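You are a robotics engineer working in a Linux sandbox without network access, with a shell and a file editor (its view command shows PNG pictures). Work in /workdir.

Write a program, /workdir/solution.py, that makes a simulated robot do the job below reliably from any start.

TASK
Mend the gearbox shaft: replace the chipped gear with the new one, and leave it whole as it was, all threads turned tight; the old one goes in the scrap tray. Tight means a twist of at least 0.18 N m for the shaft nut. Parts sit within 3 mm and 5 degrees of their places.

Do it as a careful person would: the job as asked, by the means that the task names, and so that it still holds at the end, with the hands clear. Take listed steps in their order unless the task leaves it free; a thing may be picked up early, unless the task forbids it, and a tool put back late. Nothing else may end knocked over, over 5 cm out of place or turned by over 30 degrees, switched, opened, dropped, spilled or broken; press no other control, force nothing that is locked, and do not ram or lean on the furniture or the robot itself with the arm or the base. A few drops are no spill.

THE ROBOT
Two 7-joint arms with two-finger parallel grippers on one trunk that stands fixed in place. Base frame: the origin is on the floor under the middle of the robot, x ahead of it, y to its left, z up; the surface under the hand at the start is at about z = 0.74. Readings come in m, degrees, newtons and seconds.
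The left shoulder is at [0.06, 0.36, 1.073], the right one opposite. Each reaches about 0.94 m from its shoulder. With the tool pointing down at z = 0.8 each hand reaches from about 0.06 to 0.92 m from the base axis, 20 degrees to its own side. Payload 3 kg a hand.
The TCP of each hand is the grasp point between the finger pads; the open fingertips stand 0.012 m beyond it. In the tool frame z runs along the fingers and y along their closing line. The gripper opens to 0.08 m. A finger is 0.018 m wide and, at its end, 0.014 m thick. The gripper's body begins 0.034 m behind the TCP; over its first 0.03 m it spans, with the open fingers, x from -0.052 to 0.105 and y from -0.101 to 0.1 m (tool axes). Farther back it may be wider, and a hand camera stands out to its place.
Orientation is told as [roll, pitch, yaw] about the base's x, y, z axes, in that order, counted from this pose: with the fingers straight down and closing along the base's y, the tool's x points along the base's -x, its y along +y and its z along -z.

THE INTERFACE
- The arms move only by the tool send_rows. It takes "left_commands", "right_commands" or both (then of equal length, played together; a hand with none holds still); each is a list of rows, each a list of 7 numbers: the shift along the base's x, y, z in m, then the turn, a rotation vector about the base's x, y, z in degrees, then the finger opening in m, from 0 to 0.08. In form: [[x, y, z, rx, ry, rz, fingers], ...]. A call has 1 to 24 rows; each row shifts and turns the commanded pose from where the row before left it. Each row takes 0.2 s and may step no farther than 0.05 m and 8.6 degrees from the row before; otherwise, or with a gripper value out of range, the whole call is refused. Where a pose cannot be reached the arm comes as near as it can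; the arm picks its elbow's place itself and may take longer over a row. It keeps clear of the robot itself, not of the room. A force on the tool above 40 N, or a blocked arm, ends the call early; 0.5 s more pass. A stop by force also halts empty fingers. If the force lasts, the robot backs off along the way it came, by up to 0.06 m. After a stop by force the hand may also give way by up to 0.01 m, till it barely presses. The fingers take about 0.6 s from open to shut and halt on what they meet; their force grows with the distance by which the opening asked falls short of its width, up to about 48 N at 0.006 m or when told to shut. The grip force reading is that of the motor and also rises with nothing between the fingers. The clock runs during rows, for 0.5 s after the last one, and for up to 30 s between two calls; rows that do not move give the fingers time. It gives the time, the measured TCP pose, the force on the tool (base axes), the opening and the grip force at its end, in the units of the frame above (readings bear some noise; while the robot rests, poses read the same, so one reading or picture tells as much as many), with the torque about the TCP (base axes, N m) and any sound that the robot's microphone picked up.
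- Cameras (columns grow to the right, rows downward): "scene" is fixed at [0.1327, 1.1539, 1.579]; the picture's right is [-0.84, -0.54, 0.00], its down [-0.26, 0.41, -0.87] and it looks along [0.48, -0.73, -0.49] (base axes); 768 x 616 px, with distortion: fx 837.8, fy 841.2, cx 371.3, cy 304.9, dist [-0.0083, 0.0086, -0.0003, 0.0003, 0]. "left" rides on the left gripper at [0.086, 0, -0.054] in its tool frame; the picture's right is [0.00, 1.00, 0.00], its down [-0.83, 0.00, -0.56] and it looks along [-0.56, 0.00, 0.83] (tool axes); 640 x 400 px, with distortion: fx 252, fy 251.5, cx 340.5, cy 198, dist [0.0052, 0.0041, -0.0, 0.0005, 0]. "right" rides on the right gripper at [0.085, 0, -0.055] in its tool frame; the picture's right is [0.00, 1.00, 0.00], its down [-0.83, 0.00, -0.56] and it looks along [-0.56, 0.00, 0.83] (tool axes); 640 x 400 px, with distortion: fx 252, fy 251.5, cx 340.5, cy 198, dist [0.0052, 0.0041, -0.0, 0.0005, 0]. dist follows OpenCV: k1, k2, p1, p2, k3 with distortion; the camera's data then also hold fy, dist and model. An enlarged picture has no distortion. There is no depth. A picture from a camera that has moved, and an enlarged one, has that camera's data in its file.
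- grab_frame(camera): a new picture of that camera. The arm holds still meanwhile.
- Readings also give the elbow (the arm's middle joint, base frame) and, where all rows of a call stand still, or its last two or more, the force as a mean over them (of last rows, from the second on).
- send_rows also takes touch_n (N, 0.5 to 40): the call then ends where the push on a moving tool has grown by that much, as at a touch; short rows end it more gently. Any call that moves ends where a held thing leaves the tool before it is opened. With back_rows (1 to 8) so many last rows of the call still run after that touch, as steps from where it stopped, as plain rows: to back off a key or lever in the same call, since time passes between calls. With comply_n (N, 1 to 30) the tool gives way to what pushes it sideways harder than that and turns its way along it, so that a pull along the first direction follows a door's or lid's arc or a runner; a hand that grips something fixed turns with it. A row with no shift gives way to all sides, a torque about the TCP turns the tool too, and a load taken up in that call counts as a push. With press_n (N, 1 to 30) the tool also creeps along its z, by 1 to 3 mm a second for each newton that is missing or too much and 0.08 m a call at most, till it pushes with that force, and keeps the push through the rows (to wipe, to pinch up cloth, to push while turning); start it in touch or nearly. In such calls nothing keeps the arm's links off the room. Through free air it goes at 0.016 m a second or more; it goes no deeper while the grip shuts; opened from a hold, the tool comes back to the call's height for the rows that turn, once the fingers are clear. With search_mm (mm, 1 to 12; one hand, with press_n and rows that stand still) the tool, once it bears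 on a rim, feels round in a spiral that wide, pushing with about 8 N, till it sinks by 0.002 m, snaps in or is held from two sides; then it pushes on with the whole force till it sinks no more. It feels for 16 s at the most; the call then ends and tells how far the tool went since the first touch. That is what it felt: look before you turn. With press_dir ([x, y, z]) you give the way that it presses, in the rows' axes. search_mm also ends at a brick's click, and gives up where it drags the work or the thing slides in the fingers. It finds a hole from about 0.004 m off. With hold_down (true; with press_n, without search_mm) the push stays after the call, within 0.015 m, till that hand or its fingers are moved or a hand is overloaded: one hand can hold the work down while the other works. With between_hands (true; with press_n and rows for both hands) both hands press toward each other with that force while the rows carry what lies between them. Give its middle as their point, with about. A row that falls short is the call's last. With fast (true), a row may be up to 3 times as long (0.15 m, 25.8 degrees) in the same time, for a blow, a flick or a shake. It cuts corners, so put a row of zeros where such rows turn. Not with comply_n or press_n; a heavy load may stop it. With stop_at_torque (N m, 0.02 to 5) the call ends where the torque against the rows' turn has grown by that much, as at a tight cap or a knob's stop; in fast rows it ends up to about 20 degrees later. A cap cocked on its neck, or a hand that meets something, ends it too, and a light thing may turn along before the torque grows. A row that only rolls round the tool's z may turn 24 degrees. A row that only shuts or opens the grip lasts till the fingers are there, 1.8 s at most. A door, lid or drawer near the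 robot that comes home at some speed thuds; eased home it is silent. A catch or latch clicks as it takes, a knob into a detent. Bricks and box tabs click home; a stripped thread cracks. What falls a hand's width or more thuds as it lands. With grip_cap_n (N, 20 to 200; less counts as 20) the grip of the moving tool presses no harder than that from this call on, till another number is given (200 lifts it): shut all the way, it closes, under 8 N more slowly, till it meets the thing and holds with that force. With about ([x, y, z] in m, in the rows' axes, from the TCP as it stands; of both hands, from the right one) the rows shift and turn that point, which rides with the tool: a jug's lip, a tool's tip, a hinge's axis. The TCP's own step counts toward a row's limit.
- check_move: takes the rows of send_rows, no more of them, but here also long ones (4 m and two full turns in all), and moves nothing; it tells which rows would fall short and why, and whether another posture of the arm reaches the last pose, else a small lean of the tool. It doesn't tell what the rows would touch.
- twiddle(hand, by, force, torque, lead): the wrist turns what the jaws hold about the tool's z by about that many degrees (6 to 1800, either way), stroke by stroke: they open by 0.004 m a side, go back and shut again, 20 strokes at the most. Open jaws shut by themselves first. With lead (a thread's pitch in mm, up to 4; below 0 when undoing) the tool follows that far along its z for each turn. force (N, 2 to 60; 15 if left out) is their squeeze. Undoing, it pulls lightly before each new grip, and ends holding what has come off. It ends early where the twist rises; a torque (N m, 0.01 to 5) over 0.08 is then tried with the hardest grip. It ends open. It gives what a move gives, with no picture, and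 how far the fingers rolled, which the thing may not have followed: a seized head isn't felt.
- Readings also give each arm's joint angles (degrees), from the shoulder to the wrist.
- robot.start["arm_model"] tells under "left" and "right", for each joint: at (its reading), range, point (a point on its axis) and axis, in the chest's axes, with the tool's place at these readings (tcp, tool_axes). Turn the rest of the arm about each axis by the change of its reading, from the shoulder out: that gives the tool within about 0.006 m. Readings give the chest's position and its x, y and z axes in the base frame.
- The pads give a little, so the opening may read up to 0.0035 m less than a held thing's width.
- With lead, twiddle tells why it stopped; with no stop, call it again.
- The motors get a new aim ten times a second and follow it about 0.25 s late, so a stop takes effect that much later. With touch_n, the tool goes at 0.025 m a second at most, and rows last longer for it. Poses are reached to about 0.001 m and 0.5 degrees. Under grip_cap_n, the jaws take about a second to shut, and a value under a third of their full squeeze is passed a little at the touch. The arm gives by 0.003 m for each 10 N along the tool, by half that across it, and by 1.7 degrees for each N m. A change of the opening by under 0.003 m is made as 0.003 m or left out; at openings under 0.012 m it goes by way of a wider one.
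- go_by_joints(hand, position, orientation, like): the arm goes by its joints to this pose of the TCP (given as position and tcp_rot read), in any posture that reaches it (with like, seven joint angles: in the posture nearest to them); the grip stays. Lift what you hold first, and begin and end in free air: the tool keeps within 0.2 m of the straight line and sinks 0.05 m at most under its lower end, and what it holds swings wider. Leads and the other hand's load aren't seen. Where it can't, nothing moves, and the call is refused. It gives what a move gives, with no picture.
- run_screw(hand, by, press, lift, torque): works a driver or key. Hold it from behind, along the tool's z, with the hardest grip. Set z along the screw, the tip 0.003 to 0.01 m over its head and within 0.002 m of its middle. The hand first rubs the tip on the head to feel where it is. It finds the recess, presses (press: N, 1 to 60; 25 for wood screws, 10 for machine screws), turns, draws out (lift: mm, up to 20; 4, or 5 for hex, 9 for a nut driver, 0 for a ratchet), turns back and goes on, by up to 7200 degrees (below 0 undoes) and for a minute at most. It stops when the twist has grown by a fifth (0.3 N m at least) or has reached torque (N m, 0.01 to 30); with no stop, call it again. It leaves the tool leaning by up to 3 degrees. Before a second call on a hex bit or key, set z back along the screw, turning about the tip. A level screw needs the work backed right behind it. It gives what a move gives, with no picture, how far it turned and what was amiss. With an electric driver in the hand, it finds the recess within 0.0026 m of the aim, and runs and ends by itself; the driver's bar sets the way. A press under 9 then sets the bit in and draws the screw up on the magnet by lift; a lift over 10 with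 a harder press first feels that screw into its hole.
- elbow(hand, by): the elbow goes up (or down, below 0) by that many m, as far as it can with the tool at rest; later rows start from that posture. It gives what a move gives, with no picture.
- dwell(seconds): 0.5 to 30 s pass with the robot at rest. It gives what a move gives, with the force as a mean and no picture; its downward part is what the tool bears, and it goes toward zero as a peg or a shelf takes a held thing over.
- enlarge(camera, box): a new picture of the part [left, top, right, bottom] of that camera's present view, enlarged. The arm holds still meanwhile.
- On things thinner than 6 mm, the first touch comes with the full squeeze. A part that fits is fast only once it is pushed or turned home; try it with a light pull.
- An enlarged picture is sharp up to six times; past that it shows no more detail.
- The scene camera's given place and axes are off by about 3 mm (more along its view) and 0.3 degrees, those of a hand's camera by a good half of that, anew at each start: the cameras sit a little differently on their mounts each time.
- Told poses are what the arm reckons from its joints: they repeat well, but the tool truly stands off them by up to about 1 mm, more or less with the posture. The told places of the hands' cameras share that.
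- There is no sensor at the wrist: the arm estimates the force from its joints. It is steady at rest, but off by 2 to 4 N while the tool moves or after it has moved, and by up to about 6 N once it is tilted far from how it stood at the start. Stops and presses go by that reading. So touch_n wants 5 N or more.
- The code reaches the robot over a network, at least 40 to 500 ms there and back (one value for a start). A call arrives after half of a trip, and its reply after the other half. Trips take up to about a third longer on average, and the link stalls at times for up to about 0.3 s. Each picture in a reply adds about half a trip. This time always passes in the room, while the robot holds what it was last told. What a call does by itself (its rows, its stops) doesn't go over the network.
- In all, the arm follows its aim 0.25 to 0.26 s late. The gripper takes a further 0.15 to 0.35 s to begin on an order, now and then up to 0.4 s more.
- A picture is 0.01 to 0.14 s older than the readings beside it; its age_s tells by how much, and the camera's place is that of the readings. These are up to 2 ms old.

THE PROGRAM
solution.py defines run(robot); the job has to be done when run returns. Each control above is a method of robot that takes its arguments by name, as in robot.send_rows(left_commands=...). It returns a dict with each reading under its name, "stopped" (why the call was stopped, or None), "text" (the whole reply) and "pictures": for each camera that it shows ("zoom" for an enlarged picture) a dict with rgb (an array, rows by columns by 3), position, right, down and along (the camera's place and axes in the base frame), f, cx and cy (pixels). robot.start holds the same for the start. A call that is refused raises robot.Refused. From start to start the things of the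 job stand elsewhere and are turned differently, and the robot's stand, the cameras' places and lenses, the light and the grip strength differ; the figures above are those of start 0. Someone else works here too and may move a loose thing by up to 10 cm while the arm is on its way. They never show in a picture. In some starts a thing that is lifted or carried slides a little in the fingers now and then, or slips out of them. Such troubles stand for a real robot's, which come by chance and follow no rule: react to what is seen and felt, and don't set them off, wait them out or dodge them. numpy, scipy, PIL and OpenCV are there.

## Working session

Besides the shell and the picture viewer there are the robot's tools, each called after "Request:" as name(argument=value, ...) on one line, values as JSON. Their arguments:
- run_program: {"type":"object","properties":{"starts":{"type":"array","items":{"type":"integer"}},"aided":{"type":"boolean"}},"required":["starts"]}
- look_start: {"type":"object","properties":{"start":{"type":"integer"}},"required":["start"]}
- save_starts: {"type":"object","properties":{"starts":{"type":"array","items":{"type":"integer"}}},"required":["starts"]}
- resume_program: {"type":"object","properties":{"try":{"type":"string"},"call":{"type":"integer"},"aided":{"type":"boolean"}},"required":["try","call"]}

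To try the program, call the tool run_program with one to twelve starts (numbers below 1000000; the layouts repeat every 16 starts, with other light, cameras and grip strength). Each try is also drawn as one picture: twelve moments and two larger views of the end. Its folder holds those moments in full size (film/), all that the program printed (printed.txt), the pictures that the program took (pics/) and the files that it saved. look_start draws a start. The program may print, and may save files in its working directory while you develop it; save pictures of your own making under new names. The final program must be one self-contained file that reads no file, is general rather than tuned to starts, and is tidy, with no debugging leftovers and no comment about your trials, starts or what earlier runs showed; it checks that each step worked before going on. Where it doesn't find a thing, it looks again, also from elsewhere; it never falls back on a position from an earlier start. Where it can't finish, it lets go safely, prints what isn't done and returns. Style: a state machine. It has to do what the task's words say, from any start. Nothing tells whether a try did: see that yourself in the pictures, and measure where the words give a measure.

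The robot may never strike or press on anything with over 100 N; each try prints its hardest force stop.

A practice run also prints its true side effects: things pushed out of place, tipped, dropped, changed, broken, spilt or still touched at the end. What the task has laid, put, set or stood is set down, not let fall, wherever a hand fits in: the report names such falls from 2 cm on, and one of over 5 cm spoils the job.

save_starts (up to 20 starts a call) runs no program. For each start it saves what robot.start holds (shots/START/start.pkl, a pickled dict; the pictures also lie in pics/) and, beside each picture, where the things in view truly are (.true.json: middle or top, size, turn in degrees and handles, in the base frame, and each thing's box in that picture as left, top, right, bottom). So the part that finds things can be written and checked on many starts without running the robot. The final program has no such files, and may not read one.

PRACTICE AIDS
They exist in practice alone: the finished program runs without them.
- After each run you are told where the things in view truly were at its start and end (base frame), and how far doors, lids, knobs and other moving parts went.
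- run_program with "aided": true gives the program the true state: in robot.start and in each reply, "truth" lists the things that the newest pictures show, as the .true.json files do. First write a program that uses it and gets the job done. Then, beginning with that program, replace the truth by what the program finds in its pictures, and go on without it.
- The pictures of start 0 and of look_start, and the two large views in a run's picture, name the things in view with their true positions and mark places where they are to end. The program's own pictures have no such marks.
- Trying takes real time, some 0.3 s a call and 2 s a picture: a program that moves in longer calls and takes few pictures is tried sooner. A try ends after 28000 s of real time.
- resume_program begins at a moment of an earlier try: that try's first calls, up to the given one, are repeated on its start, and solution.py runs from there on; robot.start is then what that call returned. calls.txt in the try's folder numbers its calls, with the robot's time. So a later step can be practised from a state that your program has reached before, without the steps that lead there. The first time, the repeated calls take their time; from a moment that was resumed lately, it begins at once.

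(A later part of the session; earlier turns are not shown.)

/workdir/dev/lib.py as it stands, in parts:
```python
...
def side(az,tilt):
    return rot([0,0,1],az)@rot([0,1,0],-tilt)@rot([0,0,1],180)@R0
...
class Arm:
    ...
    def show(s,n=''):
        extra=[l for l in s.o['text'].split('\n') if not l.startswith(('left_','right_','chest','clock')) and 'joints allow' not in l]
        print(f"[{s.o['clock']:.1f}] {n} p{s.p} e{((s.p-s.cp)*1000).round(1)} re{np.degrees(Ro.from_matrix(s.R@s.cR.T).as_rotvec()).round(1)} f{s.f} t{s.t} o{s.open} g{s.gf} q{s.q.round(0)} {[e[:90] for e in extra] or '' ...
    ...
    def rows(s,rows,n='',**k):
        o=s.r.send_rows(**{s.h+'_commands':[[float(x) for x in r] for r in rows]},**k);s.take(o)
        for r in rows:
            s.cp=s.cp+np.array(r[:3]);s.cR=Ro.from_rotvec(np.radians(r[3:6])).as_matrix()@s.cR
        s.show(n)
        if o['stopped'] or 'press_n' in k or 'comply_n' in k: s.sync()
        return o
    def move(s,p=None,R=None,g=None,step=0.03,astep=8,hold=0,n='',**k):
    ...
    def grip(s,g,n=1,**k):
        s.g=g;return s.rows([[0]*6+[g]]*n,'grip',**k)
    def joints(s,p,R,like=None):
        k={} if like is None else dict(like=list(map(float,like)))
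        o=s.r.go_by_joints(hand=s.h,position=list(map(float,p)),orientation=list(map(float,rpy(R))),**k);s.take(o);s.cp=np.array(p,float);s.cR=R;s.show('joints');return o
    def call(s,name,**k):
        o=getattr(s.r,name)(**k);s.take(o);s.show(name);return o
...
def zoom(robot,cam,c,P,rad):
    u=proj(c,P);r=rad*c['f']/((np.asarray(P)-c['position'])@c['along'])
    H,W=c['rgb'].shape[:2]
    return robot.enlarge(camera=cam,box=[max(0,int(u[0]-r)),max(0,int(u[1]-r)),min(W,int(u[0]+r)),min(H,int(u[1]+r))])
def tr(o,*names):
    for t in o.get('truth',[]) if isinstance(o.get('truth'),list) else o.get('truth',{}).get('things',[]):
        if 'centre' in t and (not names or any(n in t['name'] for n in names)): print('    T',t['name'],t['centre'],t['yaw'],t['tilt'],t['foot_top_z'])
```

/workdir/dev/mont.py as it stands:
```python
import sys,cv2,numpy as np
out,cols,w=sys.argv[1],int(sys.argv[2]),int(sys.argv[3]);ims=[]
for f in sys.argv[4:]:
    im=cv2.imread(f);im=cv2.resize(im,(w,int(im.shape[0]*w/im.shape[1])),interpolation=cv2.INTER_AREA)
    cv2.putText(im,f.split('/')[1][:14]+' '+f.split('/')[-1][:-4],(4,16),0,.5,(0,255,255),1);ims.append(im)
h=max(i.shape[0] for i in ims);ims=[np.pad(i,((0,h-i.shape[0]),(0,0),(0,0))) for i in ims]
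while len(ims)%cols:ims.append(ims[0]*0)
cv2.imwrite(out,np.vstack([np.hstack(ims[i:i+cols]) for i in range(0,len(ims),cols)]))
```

```bash
cd /workdir; sed "s/\[*'stops so far: 1'\]*//" runs/011_start8/printed.txt | grep -v -E "back|grip" | head -72 | sed 's/q\[[^]]*\]//' | cut -c1-170;  f=($(ls runs/011_start8/pics/*zoom.png)); python3 dev/mont.py v/a.png 3 600 ${f[@]:2:1} ${f[@]:5:1} ${f[@]: -1}
```

```text
[366.5] push p[0.7665 0.1711 0.9017] e[0.  0.  1.5] re[0. 0. 0.] f[0.3 2.9 2.9] t[-0.14  0.36 -0.25] o0.0451 g34.5  
[367.8] push p[0.7665 0.1711 0.9016] e[0.  0.  2.9] re[-0.1 -0.2  0. ] f[-0.2  3.2  6.4] t[-0.15  0.35 -0.25] o0.0451 g34.9  
[369.0] push p[0.7665 0.1711 0.9016] e[0.  0.  4.4] re[-0.  -0.3  0.1] f[-0.6  3.3  7.9] t[-0.13  0.34 -0.25] o0.0451 g34.9  
[370.3] push p[0.7664 0.1711 0.9016] e[-0.1  0.   5.9] re[-0.  -0.4  0.1] f[-1.4  3.7 10.9] t[-0.15  0.33 -0.26] o0.0451 g35.1  
[371.5] push p[0.7665 0.1711 0.9013] e[0.  0.  7.1] re[-0.1 -0.5  0. ] f[-1.5  3.6 11.9] t[-0.13  0.33 -0.23] o0.0451 g34.9  
[372.8] push p[0.7664 0.1711 0.9012] e[-0.1  0.   8.5] re[-0.1 -0.5  0.1] f[-2.1  3.9 13.6] t[-0.14  0.35 -0.26] o0.0451 g34.6  
[374.0] push p[0.7664 0.1712 0.9006] e[-0.1  0.1  9.4] re[-0.1 -0.6  0.1] f[-2.6  3.7 15.3] t[-0.1   0.32 -0.23] o0.0451 g35.2  
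[375.3] push p[0.7663 0.171  0.8997] e[-0.2 -0.1 10. ] re[-0.2 -0.7  0.1] f[-1.9  4.3 16.4] t[-0.15  0.35 -0.29] o0.0451 g34.4  
[376.6] push p[0.7663 0.171  0.8996] e[-0.2 -0.1 11.4] re[-0.2 -0.7  0.1] f[-2.2  4.3 17.3] t[-0.15  0.35 -0.29] o0.0451 g34.9  
[377.9] push p[0.7663 0.1711 0.8989] e[-0.2  0.  12.2] re[-0.2 -0.7  0.1] f[-2.7  4.5 19.2] t[-0.15  0.38 -0.28] o0.0451 g35.1  
[379.1] push p[0.7663 0.1712 0.8974] e[-0.2  0.1 12.2] re[-0.2 -0.8  0. ] f[-3.   5.4 18.9] t[-0.2   0.33 -0.34] o0.0451 g34.5  
    T ball bearing [0.77, 0.17, 0.886] -90.0 1 [0.878, 0.894]
[380.6] pull p[0.7663 0.1712 0.8974] e[-0.2  0.1 10.7] re[-0.1 -0.8  0.1] f[-2.5  5.2 17.5] t[-0.2   0.29 -0.34] o0.0451 g34.9  
[381.9] pull p[0.7664 0.1712 0.8974] e[-0.1  0.1  9.2] re[-0.1 -0.7  0.2] f[-1.8  5.  14.4] t[-0.22  0.27 -0.36] o0.0451 g34.7  
[383.2] pull p[0.7664 0.1712 0.8974] e[-0.1  0.1  7.7] re[-0.2 -0.6  0.1] f[-1.3  4.7 12.9] t[-0.22  0.27 -0.34] o0.0451 g35.1  
[384.4] pull p[0.7664 0.1712 0.8974] e[-0.1  0.1  6.2] re[-0.1 -0.5  0.1] f[-0.4  4.5  9.9] t[-0.23  0.26 -0.35] o0.0451 g34.6  
[385.7] pull p[0.7664 0.1712 0.8974] e[-0.1  0.1  4.7] re[-0.1 -0.4  0.1] f[0.  4.4 8.3] t[-0.23  0.26 -0.36] o0.0451 g34.9  
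[386.9] pull p[0.7664 0.1712 0.8974] e[-0.1  0.1  3.2] re[-0.1 -0.3  0.1] f[0.8 4.1 5.4] t[-0.25  0.24 -0.33] o0.0451 g34.6  
[388.1] pull p[0.7664 0.1712 0.8974] e[-0.1  0.1  1.7] re[-0.1 -0.3  0.1] f[1.9 3.8 5.1] t[-0.26  0.22 -0.34] o0.0451 g34.9  
[389.4] pull p[0.7665 0.1712 0.8974] e[0.  0.1 0.2] re[-0.1 -0.2  0.1] f[1.7 3.8 0.1] t[-0.26  0.22 -0.34] o0.0451 g35.3  
[390.6] pull p[0.7665 0.1712 0.8974] e[ 0.   0.1 -1.3] re[-0.  -0.1  0.1] f[ 0.4  4.  -3.8] t[-0.23  0.27 -0.36] o0.0451 g34.7  
[391.9] pull p[0.7665 0.1712 0.8974] e[ 0.   0.1 -2.8] re[0.  0.1 0.1] f[-0.6  4.1 -9.7] t[-0.24  0.33 -0.34] o0.0451 g34.7  
[393.3] pull p[0.7666 0.1712 0.8975] e[ 0.1  0.1 -4.2] re[0.1 0.2 0. ] f[ -0.8   4.  -12. ] t[-0.22  0.35 -0.34] o0.0451 g34.9  
    T ball bearing [0.77, 0.17, 0.886] -90.0 0 [0.878, 0.893]
[396.6] push p[0.7663 0.1713 0.8973] e[-0.2  0.2 17.6] re[-0.2 -1.   0.1] f[-9.8  7.1 19.9] t[-0.15  0.48 -0.35] o0.0451 g34.7  
    T ball bearing [0.77, 0.17, 0.886] -90.0 1 [0.878, 0.894]
[400.2]  p[0.7663 0.1709 0.9413] e[-0.2 -0.2  1.6] re[ 0.2 -0.2  0.1] f[ 0.6  3.1 -0.4] t[-0.25  0.1  -0.24] o0.08 g0.0  
[402.4]  p[0.6199 0.2998 0.952 ] e[-0.1 -0.2  2. ] re[-0.  -0.1 -0. ] f[-0.5  1.6  1.3] t[-0.13  0.03 -0.02] o0.0499 g0.0  
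[404.2]  p[0.6202 0.2996 0.7912] e[ 0.2 -0.4  1.2] re[-0.  -0.1 -0.1] f[-2.8 -0.3  2.9] t[ 0.05 -0.16  0.01] o0.0499 g0.1  
[406.5]  p[0.6201 0.2995 0.7558] e[-0.9 -0.5  1.3] re[-0.  -0.1 -0. ] f[-0.6  1.4  2.4] t[-0.2   0.04 -0.01] o0.0499 g0.0  
[409.8]  p[0.62   0.2995 0.9518] e[ 0.  -0.5  1.8] re[-0. -0. -0.] f[ 1.3  1.  -0.5] t[ 0.05  0.13 -0.19] o0.0294 g35.1  
[416.4] joints p[0.77   0.1699 0.9504] e[ 0.  -0.1  0.4] re[-0.2  0.1 -0.2] f[-1.3  2.8  1.9] t[-0.18 -0.03 -0.06] o0.0294 g35.1  
[417.4]  p[0.7701 0.1701 0.9253] e[0.1 0.1 0.3] re[-0.2  0.1 -0.2] f[1.5 1.4 1.7] t[-0.15  0.17 -0.09] o0.0294 g34.6  
    T shaft nut [0.769, 0.169, 0.916] 30.0 0 [0.909, 0.922]
[418.9]  p[0.7708 0.1707 0.9252] e[-0.2 -0.3  0.2] re[-0.2  0.1 -0.2] f[ 1.9  1.7 -0.1] t[-0.21  0.17 -0.08] o0.0294 g34.8  
[421.3]  p[0.7708 0.1706 0.9137] e[-0.2 -0.4  8.7] re[-0.2  0.1 -0.2] f[-0.7  3.2  2.9] t[-0.29 -0.05 -0.11] o0.0294 g35.0  , 'stopped in row 8 (left hand): the force on 
    T shaft nut [0.77, 0.17, 0.904] 30.0 0 [0.897, 0.911]
[423.0] press p[0.7708 0.1706 0.9137] e[0.  0.  1.5] re[ 0.1 -0.1  0. ] f[-0.7  3.3  5.3] t[-0.27 -0.02 -0.11] o0.0294 g34.7  
[426.0] do p[0.7697 0.1702 0.9123] e[-1.1 -0.4  1.1] re[ 0.   0.1 -0. ] f[-4.4  2.4  6. ] t[ 0.02  0.19 -0.14] o0.0294 g34.7  
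    T shaft nut [0.77, 0.17, 0.903] 150.0 0 [0.896, 0.91]
[435.6] do p[0.7691 0.1704 0.9099] e[-1.7 -0.2 -0.3] re[ 0.   0.2 -0. ] f[-8.4 -0.2  2.2] t[ 0.   -0.32 -0.07] o0.0294 g34.4  
    T shaft nut [0.77, 0.17, 0.902] -90.0 0 [0.895, 0.909]
[444.9] do p[0.7692 0.1704 0.9082] e[-1.6 -0.2 -1. ] re[-0.2  0.1 -0.1] f[-6.7  1.1  0.8] t[ 0.05  0.14 -0.14] o0.0294 g34.8  
    T shaft nut [0.77, 0.17, 0.901] 29.0 0 [0.894, 0.908]
[454.0] do p[0.7697 0.1702 0.9072] e[-1.1 -0.4 -1. ] re[ 0.1  0.1 -0.2] f[-4.8 -0.7  1.4] t[ 0.13  0.01 -0.16] o0.0294 g35.1  
[462.9] do p[0.7697 0.1702 0.906 ] e[-1.1 -0.4 -1.2] re[ 0.   0.1 -0. ] f[-7.7  3.8  1.2] t[-0.23 -0.18 -0.16] o0.0294 g35.1  
[473.4] do p[0.769  0.1705 0.9048] e[-1.8 -0.1 -1.4] re[ 0.   0.3 -0.2] f[-6.2  1.9  1.6] t[-0.11  0.05 -0.15] o0.0294 g35.2  
[483.5] do p[0.7693 0.1705 0.9036] e[-1.5 -0.1 -1.6] re[-0.1  0.  -0.2] f[-5.6  0.5  1.5] t[ 0.02  0.29 -0.12] o0.0297 g34.6  
[492.7] do p[0.7695 0.1703 0.9029] e[-1.3 -0.3 -1.3] re[0.1 0.1 0. ] f[-6.4  1.8  0.2] t[-0.05 -0.01 -0.07] o0.0294 g35.0  
[502.3] do p[0.7691 0.1701 0.9017] e[-1.7 -0.5 -1.5] re[-0.1  0.2 12.2] f[-0.3 -0.3  2.1] t[-0.07  0.07 -0.29] o0.0294 g34.9  , 'stopped in row 12 (left hand): the torque
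    T shaft nut [0.77, 0.17, 0.895] 41.0 0 [0.889, 0.902]
clock: 502.3
left_position: [0.7691, 0.1701, 0.9017]
left_tcp_rot: [0.1, 0.0, -168.0]
left_ft_force: [-0.3, -0.3, 2.1]
left_wrist_torque: [-0.07, 0.07, -0.29]
left_opening: 0.0294
left_grasp_force: 34.9
left_joint angles: [-9.3, 49.3, 34.2, 77.7, -28.9, 61.7, -138.8]
left_elbow: [0.348, 0.3602, 1.2268]
right_position: [0.6048, -0.1056, 1.0966]
right_tcp_rot: [0.0, 0.0, 0.0]
right_ft_force: [-0.1, 3.1, 0.0]
right_wrist_torque: [-0.32, -0.13, 0.03]
right_opening: 0.08
right_grasp_force: 0.1
right_joint angles: [20.1, 8.3, 5.2, 104.2, -0.8, 67.6, 25.6]
right_elbow: [0.176, -0.3089, 1.3741]
left joints allow a turn about the tool's z of: [80.0, -280.0]
chest position: [-0.0001, 0.0002, 1.0731]
chest axes: [[1.0, 0.0, 0.0], [0.0, 1.0, -0.0002], [0.0, 0.0002, 1.0]]
stops so far: 1
```

View /workdir/v/a.png

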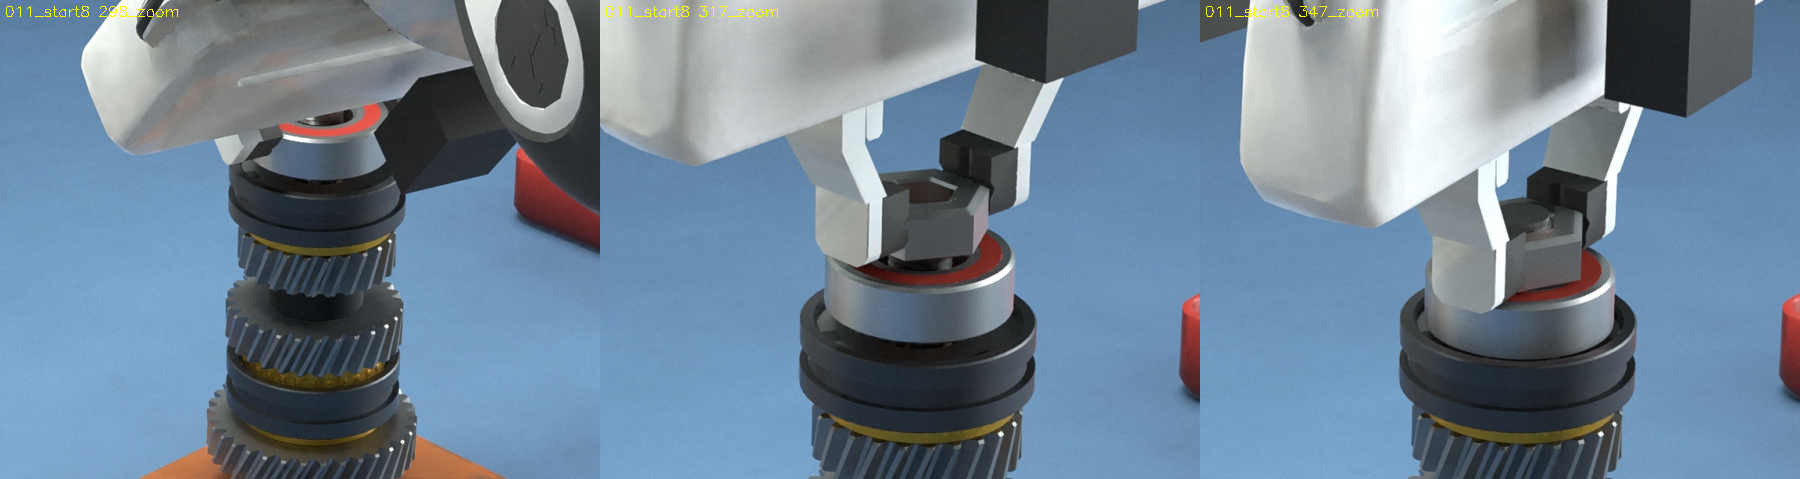

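```bash
cd /workdir; cat > dev/e5.py <<'E'
def run(robot):
    sc=robot.grab_frame(camera='scene')['pictures']['scene']
    a=Arm(robot,'left')
    S=np.array([.77,.17,0]);SH=np.array([.06,.36,0])
    def hz(P,r=.04):
        o=robot.grab_frame(camera='left');return zoom(robot,'left',o['pictures']['left'],P,r)
    a.grip(.08);a.move(a.cp+Z*.05)
    a.joints(S+Z*.94,side(0,0),[15,40,0,77,0,60,-165])
    a.move(S+Z*.92,g=.022);a.move(S+Z*.90,step=.002,touch_n=6)
    for i in range(14):
        o=a.move(a.cp-Z*.0015,hold=1,n='push')
        if a.f[2]>33 or o['stopped']:break
    tr(zoom(robot,'scene',sc,S+Z*.85,.08),'bear')
    a.move(S+Z*.95)
    a.joints([.62,.3,.95],side(0,0));a.move([.62,.3,.79],g=.05);a.move([.621,.3,.7545],step=.005);a.grip(0);a.move([.62,.3,.95])
    a.joints(S+Z*.95,side(240,0),[15,40,0,77,0,60,75])
    a.move(S+Z*.925);o=hz(a.p);tr(o,'nut')
    c=[t for t in o['truth'] if 'nut' in t['name']][0]['centre']
    a.move(a.cp+np.r_[(S-c)[:2],0])
    a.move(np.r_[a.cp[:2],.905],step=.002,touch_n=6);tr(hz(a.p),'nut')
    a.move(a.cp-Z*.0015,hold=2,n='press')
    for i in range(14):
        o=a.rows([[0,0,-.001/12,0,0,-20,0]]*12,'do',stop_at_torque=.25)
        if i<1 or i>8 or o['stopped']:tr(zoom(robot,'scene',sc,S+Z*.9,.06),'nut')
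        if o['stopped']:break
        a.rows([[0]*6+[.046]]+[[0,0,0,0,0,20,.046]]*12,'back')
        a.move(np.r_[S[:2],a.p[2]],g=.046)
        a.grip(0)
    a.call('dwell',seconds=.5)
    a.g=0
    for i in range(16):
        a.rows([[0,0,0,0,0,-2,0],[0]*7,[0]*7],'tight')
        if i%2:tr(zoom(robot,'scene',sc,S+Z*.9,.06),'nut')
E
cat dev/lib.py dev/e5.py > solution.py
```

```text
(no output)
```

Request:
resume_program(try="010_start8", call=228, aided=true)

```text
start 8: the program ran to its end; ended at 460 s after 72 calls; force stops 0; side effects: gb nut is still touched; picture: runs/012_start8/film.png
truly, at the start (base frame, m): large gear middle [0.77, 0.17, 0.778], turned -90.0 degrees; brass synchro ring middle [0.77, 0.17, 0.785], turned -90.0 degrees; synchro hub middle [0.77, 0.17, 0.795], turned -90.0 degrees; brass synchro ring middle [0.77, 0.17, 0.805], turned -90.0 degrees; new gear middle [0.667, 0.117, 0.751], turned -2.0 degrees; black spacer middle [0.77, 0.17, 0.831], turned -90.0 degrees; small gear middle [0.77, 0.17, 0.849], turned -90.0 degrees; brass synchro ring middle [0.77, 0.17, 0.856], turned -90.0 degrees; synchro hub middle [0.77, 0.17, 0.866], turned -90.0 degrees; ball bearing middle [0.77, 0.17, 0.88], turned -90.0 degrees; shaft nut middle [0.77, 0.17, 0.895], turned -90.0 degrees; chipped gear middle [0.77, 0.17, 0.813], turned -90.0 degrees; scrap tray top [0.82, -0.13, 0.744], turned -90.0 degrees; scrap tray middle [0.82, -0.13, 0.755], turned -90.0 degrees
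truly, at the end (base frame, m): large gear middle [0.77, 0.17, 0.778], turned -90.0 degrees; brass synchro ring middle [0.77, 0.17, 0.785], turned -90.0 degrees; synchro hub middle [0.77, 0.17, 0.795], turned -90.0 degrees; brass synchro ring middle [0.77, 0.17, 0.805], turned -90.0 degrees; new gear middle [0.77, 0.17, 0.813], turned 1.0 degrees; black spacer middle [0.77, 0.17, 0.831], turned -90.0 degrees; small gear middle [0.77, 0.17, 0.849], turned -90.0 degrees; brass synchro ring middle [0.769, 0.17, 0.856], turned -90.0 degrees; synchro hub middle [0.77, 0.17, 0.866], turned -91.0 degrees; ball bearing middle [0.77, 0.17, 0.88], turned -90.0 degrees; shaft nut middle [0.77, 0.17, 0.901], turned 79.0 degrees; chipped gear middle [0.69, -0.02, 0.751], turned -106.0 degrees; scrap tray top [0.82, -0.13, 0.744], turned -90.0 degrees; scrap tray middle [0.82, -0.13, 0.755], turned -90.0 degrees; leaflet middle [1.07, 0.407, 0.873], turned -92.0 degrees
] f[-0.7  2.3  1.4] t[-0.11  0.01 -0.04] o0.0294 g34.7 q[ -4.  46.  26.  78. -22.  60. -83.] ['stops so far: 1']
[446.0] tight p[0.7703 0.1696 0.9078] e[-0.2  0.  -0.1] re[0.  0.  0.1] f[-1.3  0.2  2.1] t[ 0.15 -0.03 -0.04] o0.0294 g34.9 q[ -4.  46.  26.  78. -22.  60. -84.] ['stops so far: 1']
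    T shaft nut [0.77, 0.17, 0.901] 99.0 0 [0.895, 0.908]
[447.5] tight p[0.7703 0.1696 0.9078] e[-0.2  0.  -0.1] re[-0.   0.  -0.3] f[-2.  -0.6  2.9] t[ 0.2  -0.17 -0.09] o0.0294 g34.8 q[ -4.  47.  26.  78. -22.  60. -87.] ['stops so far: 1']
[448.7] tight p[0.7703 0.1696 0.9078] e[-0.2  0.  -0.1] re[-0.   0.  -0.1] f[-0.7  0.8  2.9] t[ 0.14 -0.07 -0.14] o0.0294 g35.2 q[ -4.  47.  27.  78. -22.  60. -88.] ['stops so far: 1']
    T shaft nut [0.77, 0.17, 0.901] 95.0 0 [0.895, 0.908]
[450.2] tight p[0.7703 0.1696 0.9078] e[-0.2  0.  -0.1] re[ 0.   0.  -0.3] f[-1.7 -0.4  1.5] t[ 0.22 -0.17 -0.09] o0.0294 g35.1 q[ -4.  47.  27.  78. -23.  60. -90.] ['stops so far: 1']
[451.4] tight p[0.7703 0.1697 0.9078] e[-0.2  0.1 -0.1] re[ 0.   0.  -0.1] f[-2.1 -0.3  1.1] t[ 0.19 -0.21 -0.11] o0.0294 g35.1 q[ -5.  47.  27.  78. -23.  60. -92.] ['stops so far: 1']
    T shaft nut [0.77, 0.17, 0.901] 91.0 0 [0.895, 0.908]
[452.9] tight p[0.7702 0.1697 0.9078] e[-0.3  0.1 -0.1] re[ 0.   0.  -0.2] f[0.3 1.1 1.1] t[ 0.04  0.04 -0.1 ] o0.0294 g35.1 q[ -5.  47.  28.  78. -23.  61. -94.] ['stops so far: 1']
[454.2] tight p[0.7702 0.1697 0.9078] e[-0.3  0.1 -0.1] re[0. 0. 0.] f[-1.3  2.1  4. ] t[-0.09 -0.11 -0.11] o0.0294 g34.7 q[ -5.  47.  28.  78. -23.  61. -96.] ['stops so far: 1']
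    T shaft nut [0.77, 0.17, 0.901] 87.0 0 [0.895, 0.908]
[455.7] tight p[0.7702 0.1697 0.9077] e[-0.3  0.1 -0.2] re[-0.   0.  -0.2] f[-0.5  2.3  3.7] t[-0.1   0.05 -0.12] o0.0294 g35.4 q[ -5.  47.  28.  78. -24.  61. -98.] ['stops so far: 1']
[456.9] tight p[0.7702 0.1697 0.9077] e[-0.3  0.1 -0.2] re[0. 0. 0.] f[-0.9  1.2  0.5] t[-0.02 -0.04 -0.12] o0.0294 g34.9 q[ -6.  47.  29.  78. -24.  61. -99.] ['stops so far: 1']
    T shaft nut [0.77, 0.17, 0.901] 83.0 0 [0.895, 0.908]
[458.4] tight p[0.7702 0.1697 0.9077] e[-0.3  0.1 -0.2] re[ 0.   0.  -0.1] f[-1.2 -0.1  0.4] t[ 0.15 -0.04 -0.06] o0.0294 g35.2 q[  -6.   47.   29.   78.  -24.   61. -101.] ['stops so far: 1']
[459.7] tight p[0.7702 0.1697 0.9077] e[-0.3  0.1 -0.2] re[ 0.   0.  -0.1] f[0.3 0.  0.9] t[ 0.17  0.11 -0.04] o0.0294 g35.0 q[  -6.   47.   29.   78.  -24.   61. -103.] ['stops so far: 1']
    T shaft nut [0.77, 0.17, 0.901] 79.0 0 [0.895, 0.908]
```

```bash
cd /workdir; sed "s/\[*'stops so far: 1'\]*//" runs/012_start8/printed.txt | head -42 | sed 's/q\[[^]]*\]//' | cut -c1-200; sed -n 268,280p runs/012_start8/calls.txt
```

```text
[366.5] grip p[0.7668 0.1712 0.9029] e[0.3 0.1 1.2] re[0. 0. 0.] f[-0.2  1.7  2.4] t[-0.12  0.2  -0.15] o0.08 g0.0  
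[367.6]  p[0.7665 0.1709 0.9523] e[ 0.  -0.2  0.6] re[ 0.1 -0.   0.1] f[ 0.6 -1.3  1. ] t[ 0.18  0.03 -0.09] o0.08 g0.1  
[369.9] joints p[0.7699 0.1699 0.9398] e[-0.1 -0.1 -0.2] re[0.  0.  0.2] f[-0.3  0.2  1.8] t[ 0.02  0.09 -0.13] o0.08 g0.0  
[371.3]  p[0.7705 0.1698 0.9204] e[ 0.5 -0.2  0.4] re[-0.   0.2  0.2] f[-0.1  2.5  2.3] t[-0.16  0.02 -0.04] o0.0219 g0.0  
[373.7]  p[0.7704 0.1703 0.9108] e[ 0.4  0.3 10.8] re[0.1 0.2 0.2] f[-0.5  1.5  2. ] t[-0.11  0.02 -0.12] o0.0219 g0.0  , 'stopped in row 8 (left hand): the force on the tool changed by as much as was
[374.7] push p[0.7704 0.1703 0.9108] e[0.  0.  1.5] re[0. 0. 0.] f[-1.3  1.8  5.3] t[-0.1   0.06 -0.12] o0.0219 g0.2  
[375.8] push p[0.7704 0.1703 0.9108] e[0. 0. 3.] re[-0.1 -0.   0. ] f[-2.1  2.   6.9] t[-0.1   0.08 -0.12] o0.0219 g0.1  
[376.9] push p[0.7704 0.1702 0.9106] e[ 0.  -0.1  4.3] re[-0.1 -0.1  0. ] f[-2.5  2.5  9.8] t[-0.12  0.16 -0.13] o0.0219 g0.1  
[377.9] push p[0.7704 0.1702 0.9106] e[ 0.  -0.1  5.8] re[-0.1 -0.1  0. ] f[-3.3  2.7 11.7] t[-0.1   0.19 -0.11] o0.0219 g0.4  
[378.9] push p[0.7705 0.1703 0.9103] e[0.1 0.  7. ] re[-0.1 -0.1  0. ] f[-3.8  3.  13. ] t[-0.1   0.23 -0.11] o0.0219 g0.4  
[380.0] push p[0.7704 0.17   0.9103] e[ 0.  -0.3  8.5] re[-0.1 -0.1  0. ] f[-4.4  3.1 14.6] t[-0.09  0.24 -0.12] o0.0219 g0.2  
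[381.1] push p[0.77   0.1699 0.9089] e[-0.4 -0.4  8.6] re[ 0.  -0.1  0. ] f[-6.1  3.5 15.6] t[-0.05  0.19 -0.11] o0.0219 g0.1  
[382.1] push p[0.77   0.1699 0.9085] e[-0.4 -0.4  9.7] re[ 0.  -0.1  0. ] f[-6.1  3.8 16.6] t[-0.09  0.23 -0.13] o0.0219 g0.1  
[383.2] push p[0.7702 0.1702 0.9081] e[-0.2 -0.1 10.8] re[-0.1 -0.1  0. ] f[-6.6  4.2 17.8] t[-0.12  0.21 -0.13] o0.0219 g0.3  
[384.2] push p[0.7702 0.17   0.9065] e[-0.2 -0.3 10.7] re[-0.1 -0.1  0. ] f[-6.2  4.2 18.2] t[-0.12  0.25 -0.14] o0.0219 g0.5  
[385.3] push p[0.7702 0.1702 0.9049] e[-0.2 -0.1 10.6] re[-0.1 -0.1  0. ] f[-7.3  4.4 18.9] t[-0.12  0.18 -0.13] o0.0219 g0.3  
[386.3] push p[0.7701 0.17   0.9035] e[-0.3 -0.3 10.7] re[-0.1 -0.1  0. ] f[-7.8  4.2 17.6] t[-0.05  0.15 -0.14] o0.0219 g0.2  
[387.6] push p[0.7701 0.1702 0.9022] e[-0.3 -0.1 10.9] re[-0.1 -0.1  0. ] f[-7.9  3.7 18.5] t[-0.01  0.16 -0.13] o0.0219 g0.1  
[388.7] push p[0.77   0.1701 0.9009] e[-0.4 -0.2 11.1] re[-0.1 -0.2  0. ] f[-7.7  4.4 17.9] t[-0.05  0.17 -0.14] o0.0219 g0.3  
    T ball bearing [0.77, 0.17, 0.88] -90.0 0 [0.872, 0.888]
[390.2]  p[0.7701 0.1697 0.9496] e[ 0.1 -0.3 -0.4] re[0. 0. 0.] f[-0.1  0.6  1.9] t[-0.08  0.   -0.15] o0.0219 g0.1  
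[392.3] joints p[0.6202 0.2997 0.9505] e[ 0.2 -0.3  0.5] re[0. 0. 0.] f[-0.2  2.3  0.4] t[-0.2  -0.04 -0.16] o0.0219 g0.0  
[394.2]  p[0.6208 0.3    0.7906] e[0.8 0.  0.6] re[0.  0.1 0. ] f[0.7 0.7 2. ] t[-0.05  0.12 -0.14] o0.0499 g0.0  
[396.5]  p[0.6208 0.3001 0.7548] e[-0.2  0.1  0.3] re[0.  0.1 0. ] f[-1.6  2.8  1.2] t[-0.27 -0.19  0.05] o0.0499 g0.1  
[397.9] grip p[0.6207 0.3002 0.7548] e[-0.3  0.2  0.3] re[0.  0.1 0. ] f[-1.5  3.   1.1] t[-0.27 -0.2   0.05] o0.0294 g34.7  
[399.9]  p[0.6199 0.3003 0.9506] e[-0.1  0.3  0.6] re[0.  0.1 0. ] f[1.3 0.1 0.2] t[ 0.    0.22 -0.11] o0.0294 g35.1  
[406.6] joints p[0.77   0.1698 0.9501] e[ 0.  -0.2  0.1] re[-0.1  0.1 -0.3] f[-0.2  2.1  1.5] t[-0.25  0.1  -0.01] o0.0294 g34.8  
[407.6]  p[0.77   0.1697 0.925 ] e[ 0.  -0.3  0. ] re[-0.1  0.1 -0.3] f[-1.   1.6  0.3] t[-0.08 -0.12 -0.04] o0.0294 g35.1  
    T shaft nut [0.769, 0.169, 0.916] 30.0 0 [0.91, 0.923]
[408.9]  p[0.7713 0.1707 0.9252] e[ 0.3 -0.3  0.2] re[-0.1  0.   0.2] f[-0.3  1.6 -1.1] t[-0.08 -0.04 -0.08] o0.0294 g35.1  
[411.2]  p[0.7704 0.1702 0.9128] e[-0.6 -0.8  7.8] re[0.  0.  0.2] f[1.7 2.  2.8] t[-0.1   0.25 -0.1 ] o0.0294 g35.2  , 'stopped in row 8 (left hand): the force on the tool changed by as much as was a
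    T shaft nut [0.77, 0.17, 0.904] 30.0 0 [0.897, 0.911]
[412.9] press p[0.7704 0.1702 0.9128] e[0.  0.  1.5] re[0.1 0.  0. ] f[-0.8  1.3  4.6] t[-0.04  0.3  -0.09] o0.0294 g35.0  
[417.3] do p[0.7702 0.1702 0.9115] e[-0.2  0.   1.2] re[-0.1 -0.1 -0.4] f[-2.8 -0.4  2.7] t[-0.13  0.   -0.07] o0.0294 g34.8  
    T shaft nut [0.77, 0.17, 0.903] 150.0 0 [0.896, 0.91]
[421.3] back p[0.7713 0.1712 0.9102] e[ 0.9  1.  -0.1] re[0.2 0.1 0. ] f[-0.4  1.4  0.7] t[-0.12 -0.15 -0.1 ] o0.0465 g0.1  
[422.1]  p[0.7709 0.171  0.9103] e[0.9 1.  0.1] re[ 0.1  0.  -0.3] f[-0.9  1.3  0.4] t[-0.12 -0.16 -0.08] o0.0465 g0.0  
[423.4] grip p[0.771  0.1709 0.9103] e[1.  0.9 0.1] re[ 0.1  0.  -0.3] f[-0.2  1.2  0.7] t[-0.14 -0.17 -0.1 ] o0.0294 g35.0  
[426.4] do p[0.7694 0.1703 0.9088] e[-0.6  0.3 -0.4] re[-0.1  0.  -0.5] f[-1.6  1.9  1.1] t[-0.11  0.34 -0.15] o0.0294 g35.1  
[430.5] back p[0.7712 0.1705 0.9087] e[ 1.2  0.5 -0.5] re[-0.1  0.   0.4] f[ 0.2  2.1 -0.7] t[-0.12 -0.06 -0.15] o0.0465 g0.1  
[431.4]  p[0.7711 0.1703 0.9084] e[ 1.1  0.3 -0.3] re[-0.1  0.  -0.1] f[-0.1  1.7 -0.9] t[-0.12 -0.08 -0.16] o0.0465 g0.1  
[433.3] grip p[0.7708 0.1705 0.9084] e[ 0.8  0.5 -0.3] re[-0.   0.1 -0.1] f[-0.4  2.1 -0.8] t[-0.15 -0.09 -0.16] o0.0297 g35.1  
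268 422.1 s send_rows
269 423.4 s send_rows
270 426.4 s send_rows
271 430.5 s send_rows
272 431.4 s send_rows
273 433.3 s send_rows
274 436.6 s send_rows
275 436.8 s enlarge
276 438.0 s dwell
277 439.3 s send_rows
278 440.5 s send_rows
279 440.7 s enlarge
280 442.0 s send_rows
```

```bash
cd /workdir; grep "436.6" runs/012_start8/printed.txt; cat > dev/e5.py <<'E'
def run(robot):
    sc=robot.grab_frame(camera='scene')['pictures']['scene']
    a=Arm(robot,'left')
    S=np.array([.77,.17,0]);SH=np.array([.06,.36,0])
    a.rows([[0]*6+[.046]]+[[0,0,0,0,0,20,.046]]*9,'back');a.grip(0)
    for i in range(14):
        o=a.rows([[0,0,-.001/12,0,0,-20,0]]*12,'do',stop_at_torque=.35)
        if o['stopped']:
            tr(zoom(robot,'scene',sc,S+Z*.9,.06),'nut')
            if a.p[2]<.9025:break
        a.rows([[0]*6+[.046]]+[[0,0,0,0,0,20,.046]]*(3*int((100-a.q[6])/60)),'back')
        a.grip(0)
    a.call('dwell',seconds=.5)
    a.g=0
    for i in range(16):
        a.rows([[0,0,0,0,0,-1.5,0],[0]*7,[0]*7],'tight')
        if i%2:tr(zoom(robot,'scene',sc,S+Z*.9,.06),'nut')
    for i in range(16):
        a.rows([[0,0,0,0,0,2,0],[0]*7,[0]*7],'loose')
        if i%2:tr(zoom(robot,'scene',sc,S+Z*.9,.06),'nut')
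E
sed -i "s/and 'joints allow' not in l/and 'joints allow' not in l and 'stops so far' not in l/" dev/lib.py
cat dev/lib.py dev/e5.py > solution.py
```

```text
[436.6] do p[0.7705 0.1696 0.9079] e[ 0.5 -0.4  0.2] re[-0.1 -0.2 81.5] f[-0.2  1.   0.6] t[-0.27  0.03  0.03] o0.0294 g35.1 q[ -2.  46.  24.  78. -20.  60. -73.] ['stops so far: 1', 'stopped in row 10 (left hand): the torque grew by the amount asked; the commanded pose is ']
```

Request:
resume_program(try="012_start8", call=276, aided=true)

```text
start 8: the program ran to its end; ended at 544 s after 72 calls; force stops 0; side effects: gb bearing is still touched; gb nut is still touched; picture: runs/013_start8/film.png
truly, at the start (base frame, m): large gear middle [0.77, 0.17, 0.778], turned -90.0 degrees; brass synchro ring middle [0.77, 0.17, 0.785], turned -90.0 degrees; synchro hub middle [0.77, 0.17, 0.795], turned -90.0 degrees; brass synchro ring middle [0.77, 0.17, 0.805], turned -90.0 degrees; new gear middle [0.667, 0.117, 0.751], turned -2.0 degrees; black spacer middle [0.77, 0.17, 0.831], turned -90.0 degrees; small gear middle [0.77, 0.17, 0.849], turned -90.0 degrees; brass synchro ring middle [0.77, 0.17, 0.856], turned -90.0 degrees; synchro hub middle [0.77, 0.17, 0.866], turned -90.0 degrees; ball bearing middle [0.77, 0.17, 0.88], turned -90.0 degrees; shaft nut middle [0.77, 0.17, 0.895], turned -90.0 degrees; chipped gear middle [0.77, 0.17, 0.813], turned -90.0 degrees; scrap tray top [0.82, -0.13, 0.744], turned -90.0 degrees; scrap tray middle [0.82, -0.13, 0.755], turned -90.0 degrees
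truly, at the end (base frame, m): large gear middle [0.77, 0.17, 0.778], turned -90.0 degrees; brass synchro ring middle [0.77, 0.17, 0.785], turned -90.0 degrees; synchro hub middle [0.77, 0.17, 0.795], turned -90.0 degrees; brass synchro ring middle [0.77, 0.17, 0.805], turned -90.0 degrees; new gear middle [0.77, 0.17, 0.813], turned 1.0 degrees; black spacer middle [0.77, 0.17, 0.831], turned -90.0 degrees; small gear middle [0.77, 0.17, 0.849], turned -90.0 degrees; brass synchro ring middle [0.769, 0.17, 0.856], turned -90.0 degrees; synchro hub middle [0.77, 0.17, 0.866], turned -91.0 degrees; ball bearing middle [0.77, 0.17, 0.88], turned -91.0 degrees; shaft nut middle [0.77, 0.17, 0.895], turned 34.0 degrees; chipped gear middle [0.69, -0.02, 0.751], turned -106.0 degrees; scrap tray top [0.82, -0.13, 0.744], turned -90.0 degrees; scrap tray middle [0.82, -0.13, 0.755], turned -90.0 degrees; leaflet middle [1.07, 0.407, 0.873], turned -92.0 degrees
] f[-7.4 13.3  1.3] t[-0.03  0.13 -0.12] o0.0324 g35.2 q[ -0.  46.  20.  79. -18.  59. -56.] 
    T shaft nut [0.77, 0.17, 0.895] 28.0 0 [0.888, 0.902]
[528.5] loose p[0.7688 0.1767 0.9003] e[-1.2  5.5 -0.2] re[ 0.3  0.1 -0.8] f[-8.  13.7  2.5] t[-0.06  0.09 -0.2 ] o0.0322 g34.8 q[ -0.  45.  20.  79. -17.  59. -55.] 
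[529.8] loose p[0.7688 0.1762 0.9004] e[-1.2  5.  -0.1] re[ 0.4  0.1 -0.8] f[-7.2 13.2  2.4] t[-0.05  0.4  -0.16] o0.032 g35.4 q[  0.  45.  20.  79. -17.  59. -53.] 
    T shaft nut [0.77, 0.17, 0.895] 28.0 0 [0.888, 0.902]
[531.3] loose p[0.7687 0.1754 0.9005] e[-1.3  4.2  0. ] re[ 0.3  0.1 -0.5] f[-4.4 11.3  4. ] t[-0.08  0.35 -0.1 ] o0.0317 g35.2 q[  0.  45.  19.  79. -16.  59. -51.] 
[532.5] loose p[0.7686 0.1749 0.9004] e[-1.4  3.7 -0.1] re[ 0.3  0.1 -0.5] f[-6.9  9.8  5.3] t[-0.08  0.29 -0.02] o0.0315 g34.6 q[  1.  45.  19.  79. -16.  59. -49.] 
    T shaft nut [0.77, 0.17, 0.895] 28.0 0 [0.888, 0.902]
[534.0] loose p[0.7686 0.1744 0.9005] e[-1.4  3.2  0. ] re[ 0.5  0.2 -0.4] f[-10.3   9.6   4.6] t[-0.04  0.07 -0.13] o0.0311 g35.0 q[  1.  45.  18.  78. -16.  59. -47.] 
[535.3] loose p[0.7685 0.1742 0.9005] e[-1.5  3.   0. ] re[ 0.3  0.1 -0.8] f[-9.6  9.9  3. ] t[-0.05  0.07 -0.13] o0.0306 g35.6 q[  1.  45.  18.  79. -16.  59. -45.] 
    T shaft nut [0.77, 0.17, 0.895] 28.0 0 [0.888, 0.902]
[536.8] loose p[0.7686 0.1737 0.9005] e[-1.4  2.5  0. ] re[ 0.2  0.1 -0.5] f[-6.4  6.8  1.9] t[0.08 0.19 0.04] o0.0301 g35.0 q[  2.  45.  18.  79. -15.  59. -43.] 
[538.0] loose p[0.7689 0.1732 0.9004] e[-1.1  2.  -0.1] re[ 0.1  0.  -0.3] f[-6.1  7.7  1.4] t[0.05 0.14 0.09] o0.0297 g35.0 q[  2.  45.  18.  79. -15.  59. -41.] 
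    T shaft nut [0.77, 0.17, 0.895] 28.0 0 [0.888, 0.902]
[539.5] loose p[0.7691 0.1729 0.9004] e[-0.9  1.7 -0.1] re[ 0.2  0.1 -1. ] f[-5.2  7.7  0.9] t[-0.03 -0.01 -0.34] o0.0294 g35.1 q[  2.  45.  17.  78. -15.  59. -40.] 
[540.8] loose p[0.7691 0.1728 0.9004] e[-0.9  1.6 -0.1] re[ 0.2  0.1 -1.5] f[-5.6  8.   2.8] t[-0.13 -0.1  -0.44] o0.0294 g34.9 q[  2.  45.  17.  78. -14.  59. -38.] 
    T shaft nut [0.77, 0.17, 0.895] 30.0 0 [0.888, 0.902]
[542.3] loose p[0.769  0.1727 0.9004] e[-1.   1.5 -0.1] re[ 0.2  0.1 -1.4] f[-6.1  6.5  2.2] t[ 0.04 -0.14 -0.47] o0.0294 g34.9 q[  3.  45.  17.  79. -14.  59. -37.] 
[543.5] loose p[0.7689 0.1727 0.9004] e[-1.1  1.5 -0.1] re[ 0.2  0.  -1.4] f[-6.2  9.   1.8] t[-0.23 -0.09 -0.55] o0.0294 g34.6 q[  3.  45.  16.  79. -14.  59. -35.] 
    T shaft nut [0.77, 0.17, 0.895] 34.0 0 [0.889, 0.902]
```

```bash
cd /workdir; grep -v -E "back|grip" runs/013_start8/printed.txt | head -42 | sed 's/q\[[^]]*\]//' | cut -c1-170
```

```text
[446.3] do p[0.7707 0.1703 0.9066] e[ 0.5  0.5 -0.1] re[ 0.1 -0.4 -0.2] f[2.  1.7 1.7] t[ 0.01 -0.17 -0.11] o0.0297 g34.7  
[454.2] do p[0.7702 0.1705 0.9051] e[ 0.   0.7 -0.6] re[-0.2 -0.2 -0.3] f[4.5 2.8 0.9] t[-0.27  0.2  -0.15] o0.0297 g35.0  
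[463.0] do p[0.7703 0.1705 0.9046] e[ 0.1  0.7 -0.1] re[-0.1 -0.3 -0.2] f[2.7 3.3 2.1] t[-0.16 -0.09 -0.06] o0.0297 g34.3  
[472.3] do p[0.7709 0.17   0.9027] e[ 0.7  0.2 -1. ] re[ 0.  -0.3 -0.2] f[2.5 2.7 2. ] t[-0.01 -0.13 -0.08] o0.0297 g35.3  
[481.7] do p[0.7709 0.17   0.9013] e[ 0.7  0.2 -1.4] re[-0.  -0.2 -0.2] f[1.9 1.7 1.2] t[ 0.04 -0.03  0.01] o0.0297 g34.4  
[490.5] do p[0.7709 0.1701 0.9002] e[ 0.7  0.3 -1.5] re[ 0.  -0.1 -0.1] f[3.2 1.  0.2] t[ 0.32 -0.01 -0.07] o0.0297 g34.6  
[498.2] do p[0.77   0.1712 0.9005] e[-0.2  1.4 -0.2] re[  0.2  -0.  155.2] f[-1.   3.   2.1] t[-0.09 -0.09  0.12] o0.0299 g34.8  ['stopped in row 6 (left hand): the torqu
    T shaft nut [0.77, 0.17, 0.895] 28.0 0 [0.888, 0.902]
[499.6] dwell p[0.77   0.1712 0.9005] e[0. 0. 0.] re[-0.  -0.   0.1] f[-0.7  1.5  1.7] t[-0.06 -0.11  0.14] o0.0297 g35.0  
[500.9] tight p[0.7699 0.1712 0.9005] e[-0.1  0.   0. ] re[-0.  -0.   1.1] f[0.  0.1 0.8] t[ 0.03 -0.06  0.71] o0.0299 g35.0  
[502.2] tight p[0.7699 0.1716 0.9005] e[-0.1  0.4  0. ] re[-0.  0.  1.] f[-2.   1.   1.4] t[0.03 0.02 0.78] o0.0304 g35.0  
    T shaft nut [0.77, 0.17, 0.895] 28.0 0 [0.888, 0.902]
[503.7] tight p[0.7697 0.1718 0.9006] e[-0.3  0.6  0.1] re[0.  0.  1.2] f[-4.5  2.4  1.8] t[-0.07 -0.13  0.78] o0.0306 g35.1  
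[504.9] tight p[0.7696 0.1722 0.9006] e[-0.4  1.   0.1] re[0.1 0.  1. ] f[-5.7  1.8  3.3] t[-0.03 -0.18  0.66] o0.0311 g35.1  
    T shaft nut [0.77, 0.17, 0.895] 28.0 0 [0.888, 0.902]
[506.4] tight p[0.7694 0.1727 0.9004] e[-0.6  1.5 -0.1] re[0.2 0.1 0.9] f[-5.2  4.9  3.8] t[-0.13 -0.22  0.6 ] o0.0313 g35.2  
[507.7] tight p[0.7693 0.1731 0.9004] e[-0.7  1.9 -0.1] re[0.2 0.1 1. ] f[-6.5  4.9  1.5] t[-0.09 -0.33  0.65] o0.0315 g34.8  
    T shaft nut [0.77, 0.17, 0.895] 28.0 0 [0.888, 0.901]
[509.2] tight p[0.7695 0.1735 0.9006] e[-0.5  2.3  0.1] re[0.3 0.1 1.1] f[-4.9  5.7  1.1] t[-0.15 -0.14  0.65] o0.032 g34.5  
[510.4] tight p[0.7695 0.174  0.9006] e[-0.5  2.8  0.1] re[0.2 0.1 0.7] f[-8.6  9.3  2.8] t[-0.28 -0.37  0.67] o0.0322 g34.8  
    T shaft nut [0.77, 0.17, 0.895] 28.0 0 [0.888, 0.902]
[511.9] tight p[0.7694 0.1742 0.9004] e[-0.6  3.  -0.1] re[0.1 0.  0.8] f[-5.7  9.7  1.2] t[-0.23 -0.01  0.7 ] o0.0324 g34.0  
[513.1] tight p[0.7694 0.1747 0.9004] e[-0.6  3.5 -0.1] re[0.3 0.1 0.7] f[-5.1  7.8  0.9] t[-0.11 -0.06  0.72] o0.0329 g35.4  
    T shaft nut [0.77, 0.17, 0.895] 28.0 0 [0.888, 0.902]
[514.7] tight p[0.7694 0.1752 0.9005] e[-0.6  4.   0. ] re[ 0.3 -0.   1. ] f[-3.6  7.8  1.7] t[-0.04  0.01  0.73] o0.0329 g35.1  
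[516.0] tight p[0.7695 0.1756 0.9005] e[-0.5  4.4  0. ] re[0.5 0.1 1. ] f[-6.7 10.8  2.9] t[-0.21  0.08  0.71] o0.0331 g34.7  
    T shaft nut [0.77, 0.17, 0.895] 28.0 0 [0.888, 0.902]
[517.5] tight p[0.7696 0.176  0.9007] e[-0.4  4.8  0.2] re[0.4 0.2 1.1] f[-8.7 11.6  4.9] t[-0.14 -0.07  0.7 ] o0.0334 g35.3  
[518.8] tight p[0.7697 0.1765 0.9006] e[-0.3  5.3  0.1] re[ 0.3 -0.1  1.1] f[-4.6 12.1  2.6] t[-0.05  0.14  0.68] o0.0334 g35.1  
    T shaft nut [0.77, 0.17, 0.895] 28.0 0 [0.888, 0.902]
[520.3] tight p[0.7698 0.1769 0.9005] e[-0.2  5.7  0. ] re[ 0.3 -0.1  1.1] f[-2.8 10.4  3.1] t[0.11 0.27 0.63] o0.0336 g35.0  
[521.5] tight p[0.77   0.1778 0.9004] e[ 0.   6.6 -0.1] re[0.2 0.1 0.7] f[-6.6 13.8  3.1] t[0.1  0.01 0.64] o0.0336 g35.0  
    T shaft nut [0.77, 0.17, 0.895] 28.0 0 [0.888, 0.902]
[523.0] loose p[0.7698 0.1779 0.9004] e[-0.2  6.7 -0.1] re[ 0.5  0.1 -0.7] f[-6.5 13.7  3.5] t[ 0.11  0.01 -0.13] o0.0336 g34.5  
[524.2] loose p[0.7694 0.1778 0.9005] e[-0.6  6.6  0. ] re[ 0.5 -0.  -0.7] f[-8.7 14.   3.9] t[ 0.05 -0.11 -0.21] o0.0329 g35.4  
    T shaft nut [0.77, 0.17, 0.895] 28.0 0 [0.888, 0.902]
[525.7] loose p[0.7691 0.1777 0.9005] e[-0.9  6.5  0. ] re[ 0.4 -0.  -0.9] f[-5.9 13.7  3.5] t[ 0.05  0.07 -0.17] o0.0329 g35.1  
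[527.0] loose p[0.7689 0.1772 0.9003] e[-1.1  6.  -0.2] re[ 0.3  0.2 -0.7] f[-7.4 13.3  1.3] t[-0.03  0.13 -0.12] o0.0324 g35.2  
    T shaft nut [0.77, 0.17, 0.895] 28.0 0 [0.888, 0.902]
[528.5] loose p[0.7688 0.1767 0.9003] e[-1.2  5.5 -0.2] re[ 0.3  0.1 -0.8] f[-8.  13.7  2.5] t[-0.06  0.09 -0.2 ] o0.0322 g34.8  
[529.8] loose p[0.7688 0.1762 0.9004] e[-1.2  5.  -0.1] re[ 0.4  0.1 -0.8] f[-7.2 13.2  2.4] t[-0.05  0.4  -0.16] o0.032 g35.4  
    T shaft nut [0.77, 0.17, 0.895] 28.0 0 [0.888, 0.902]
```

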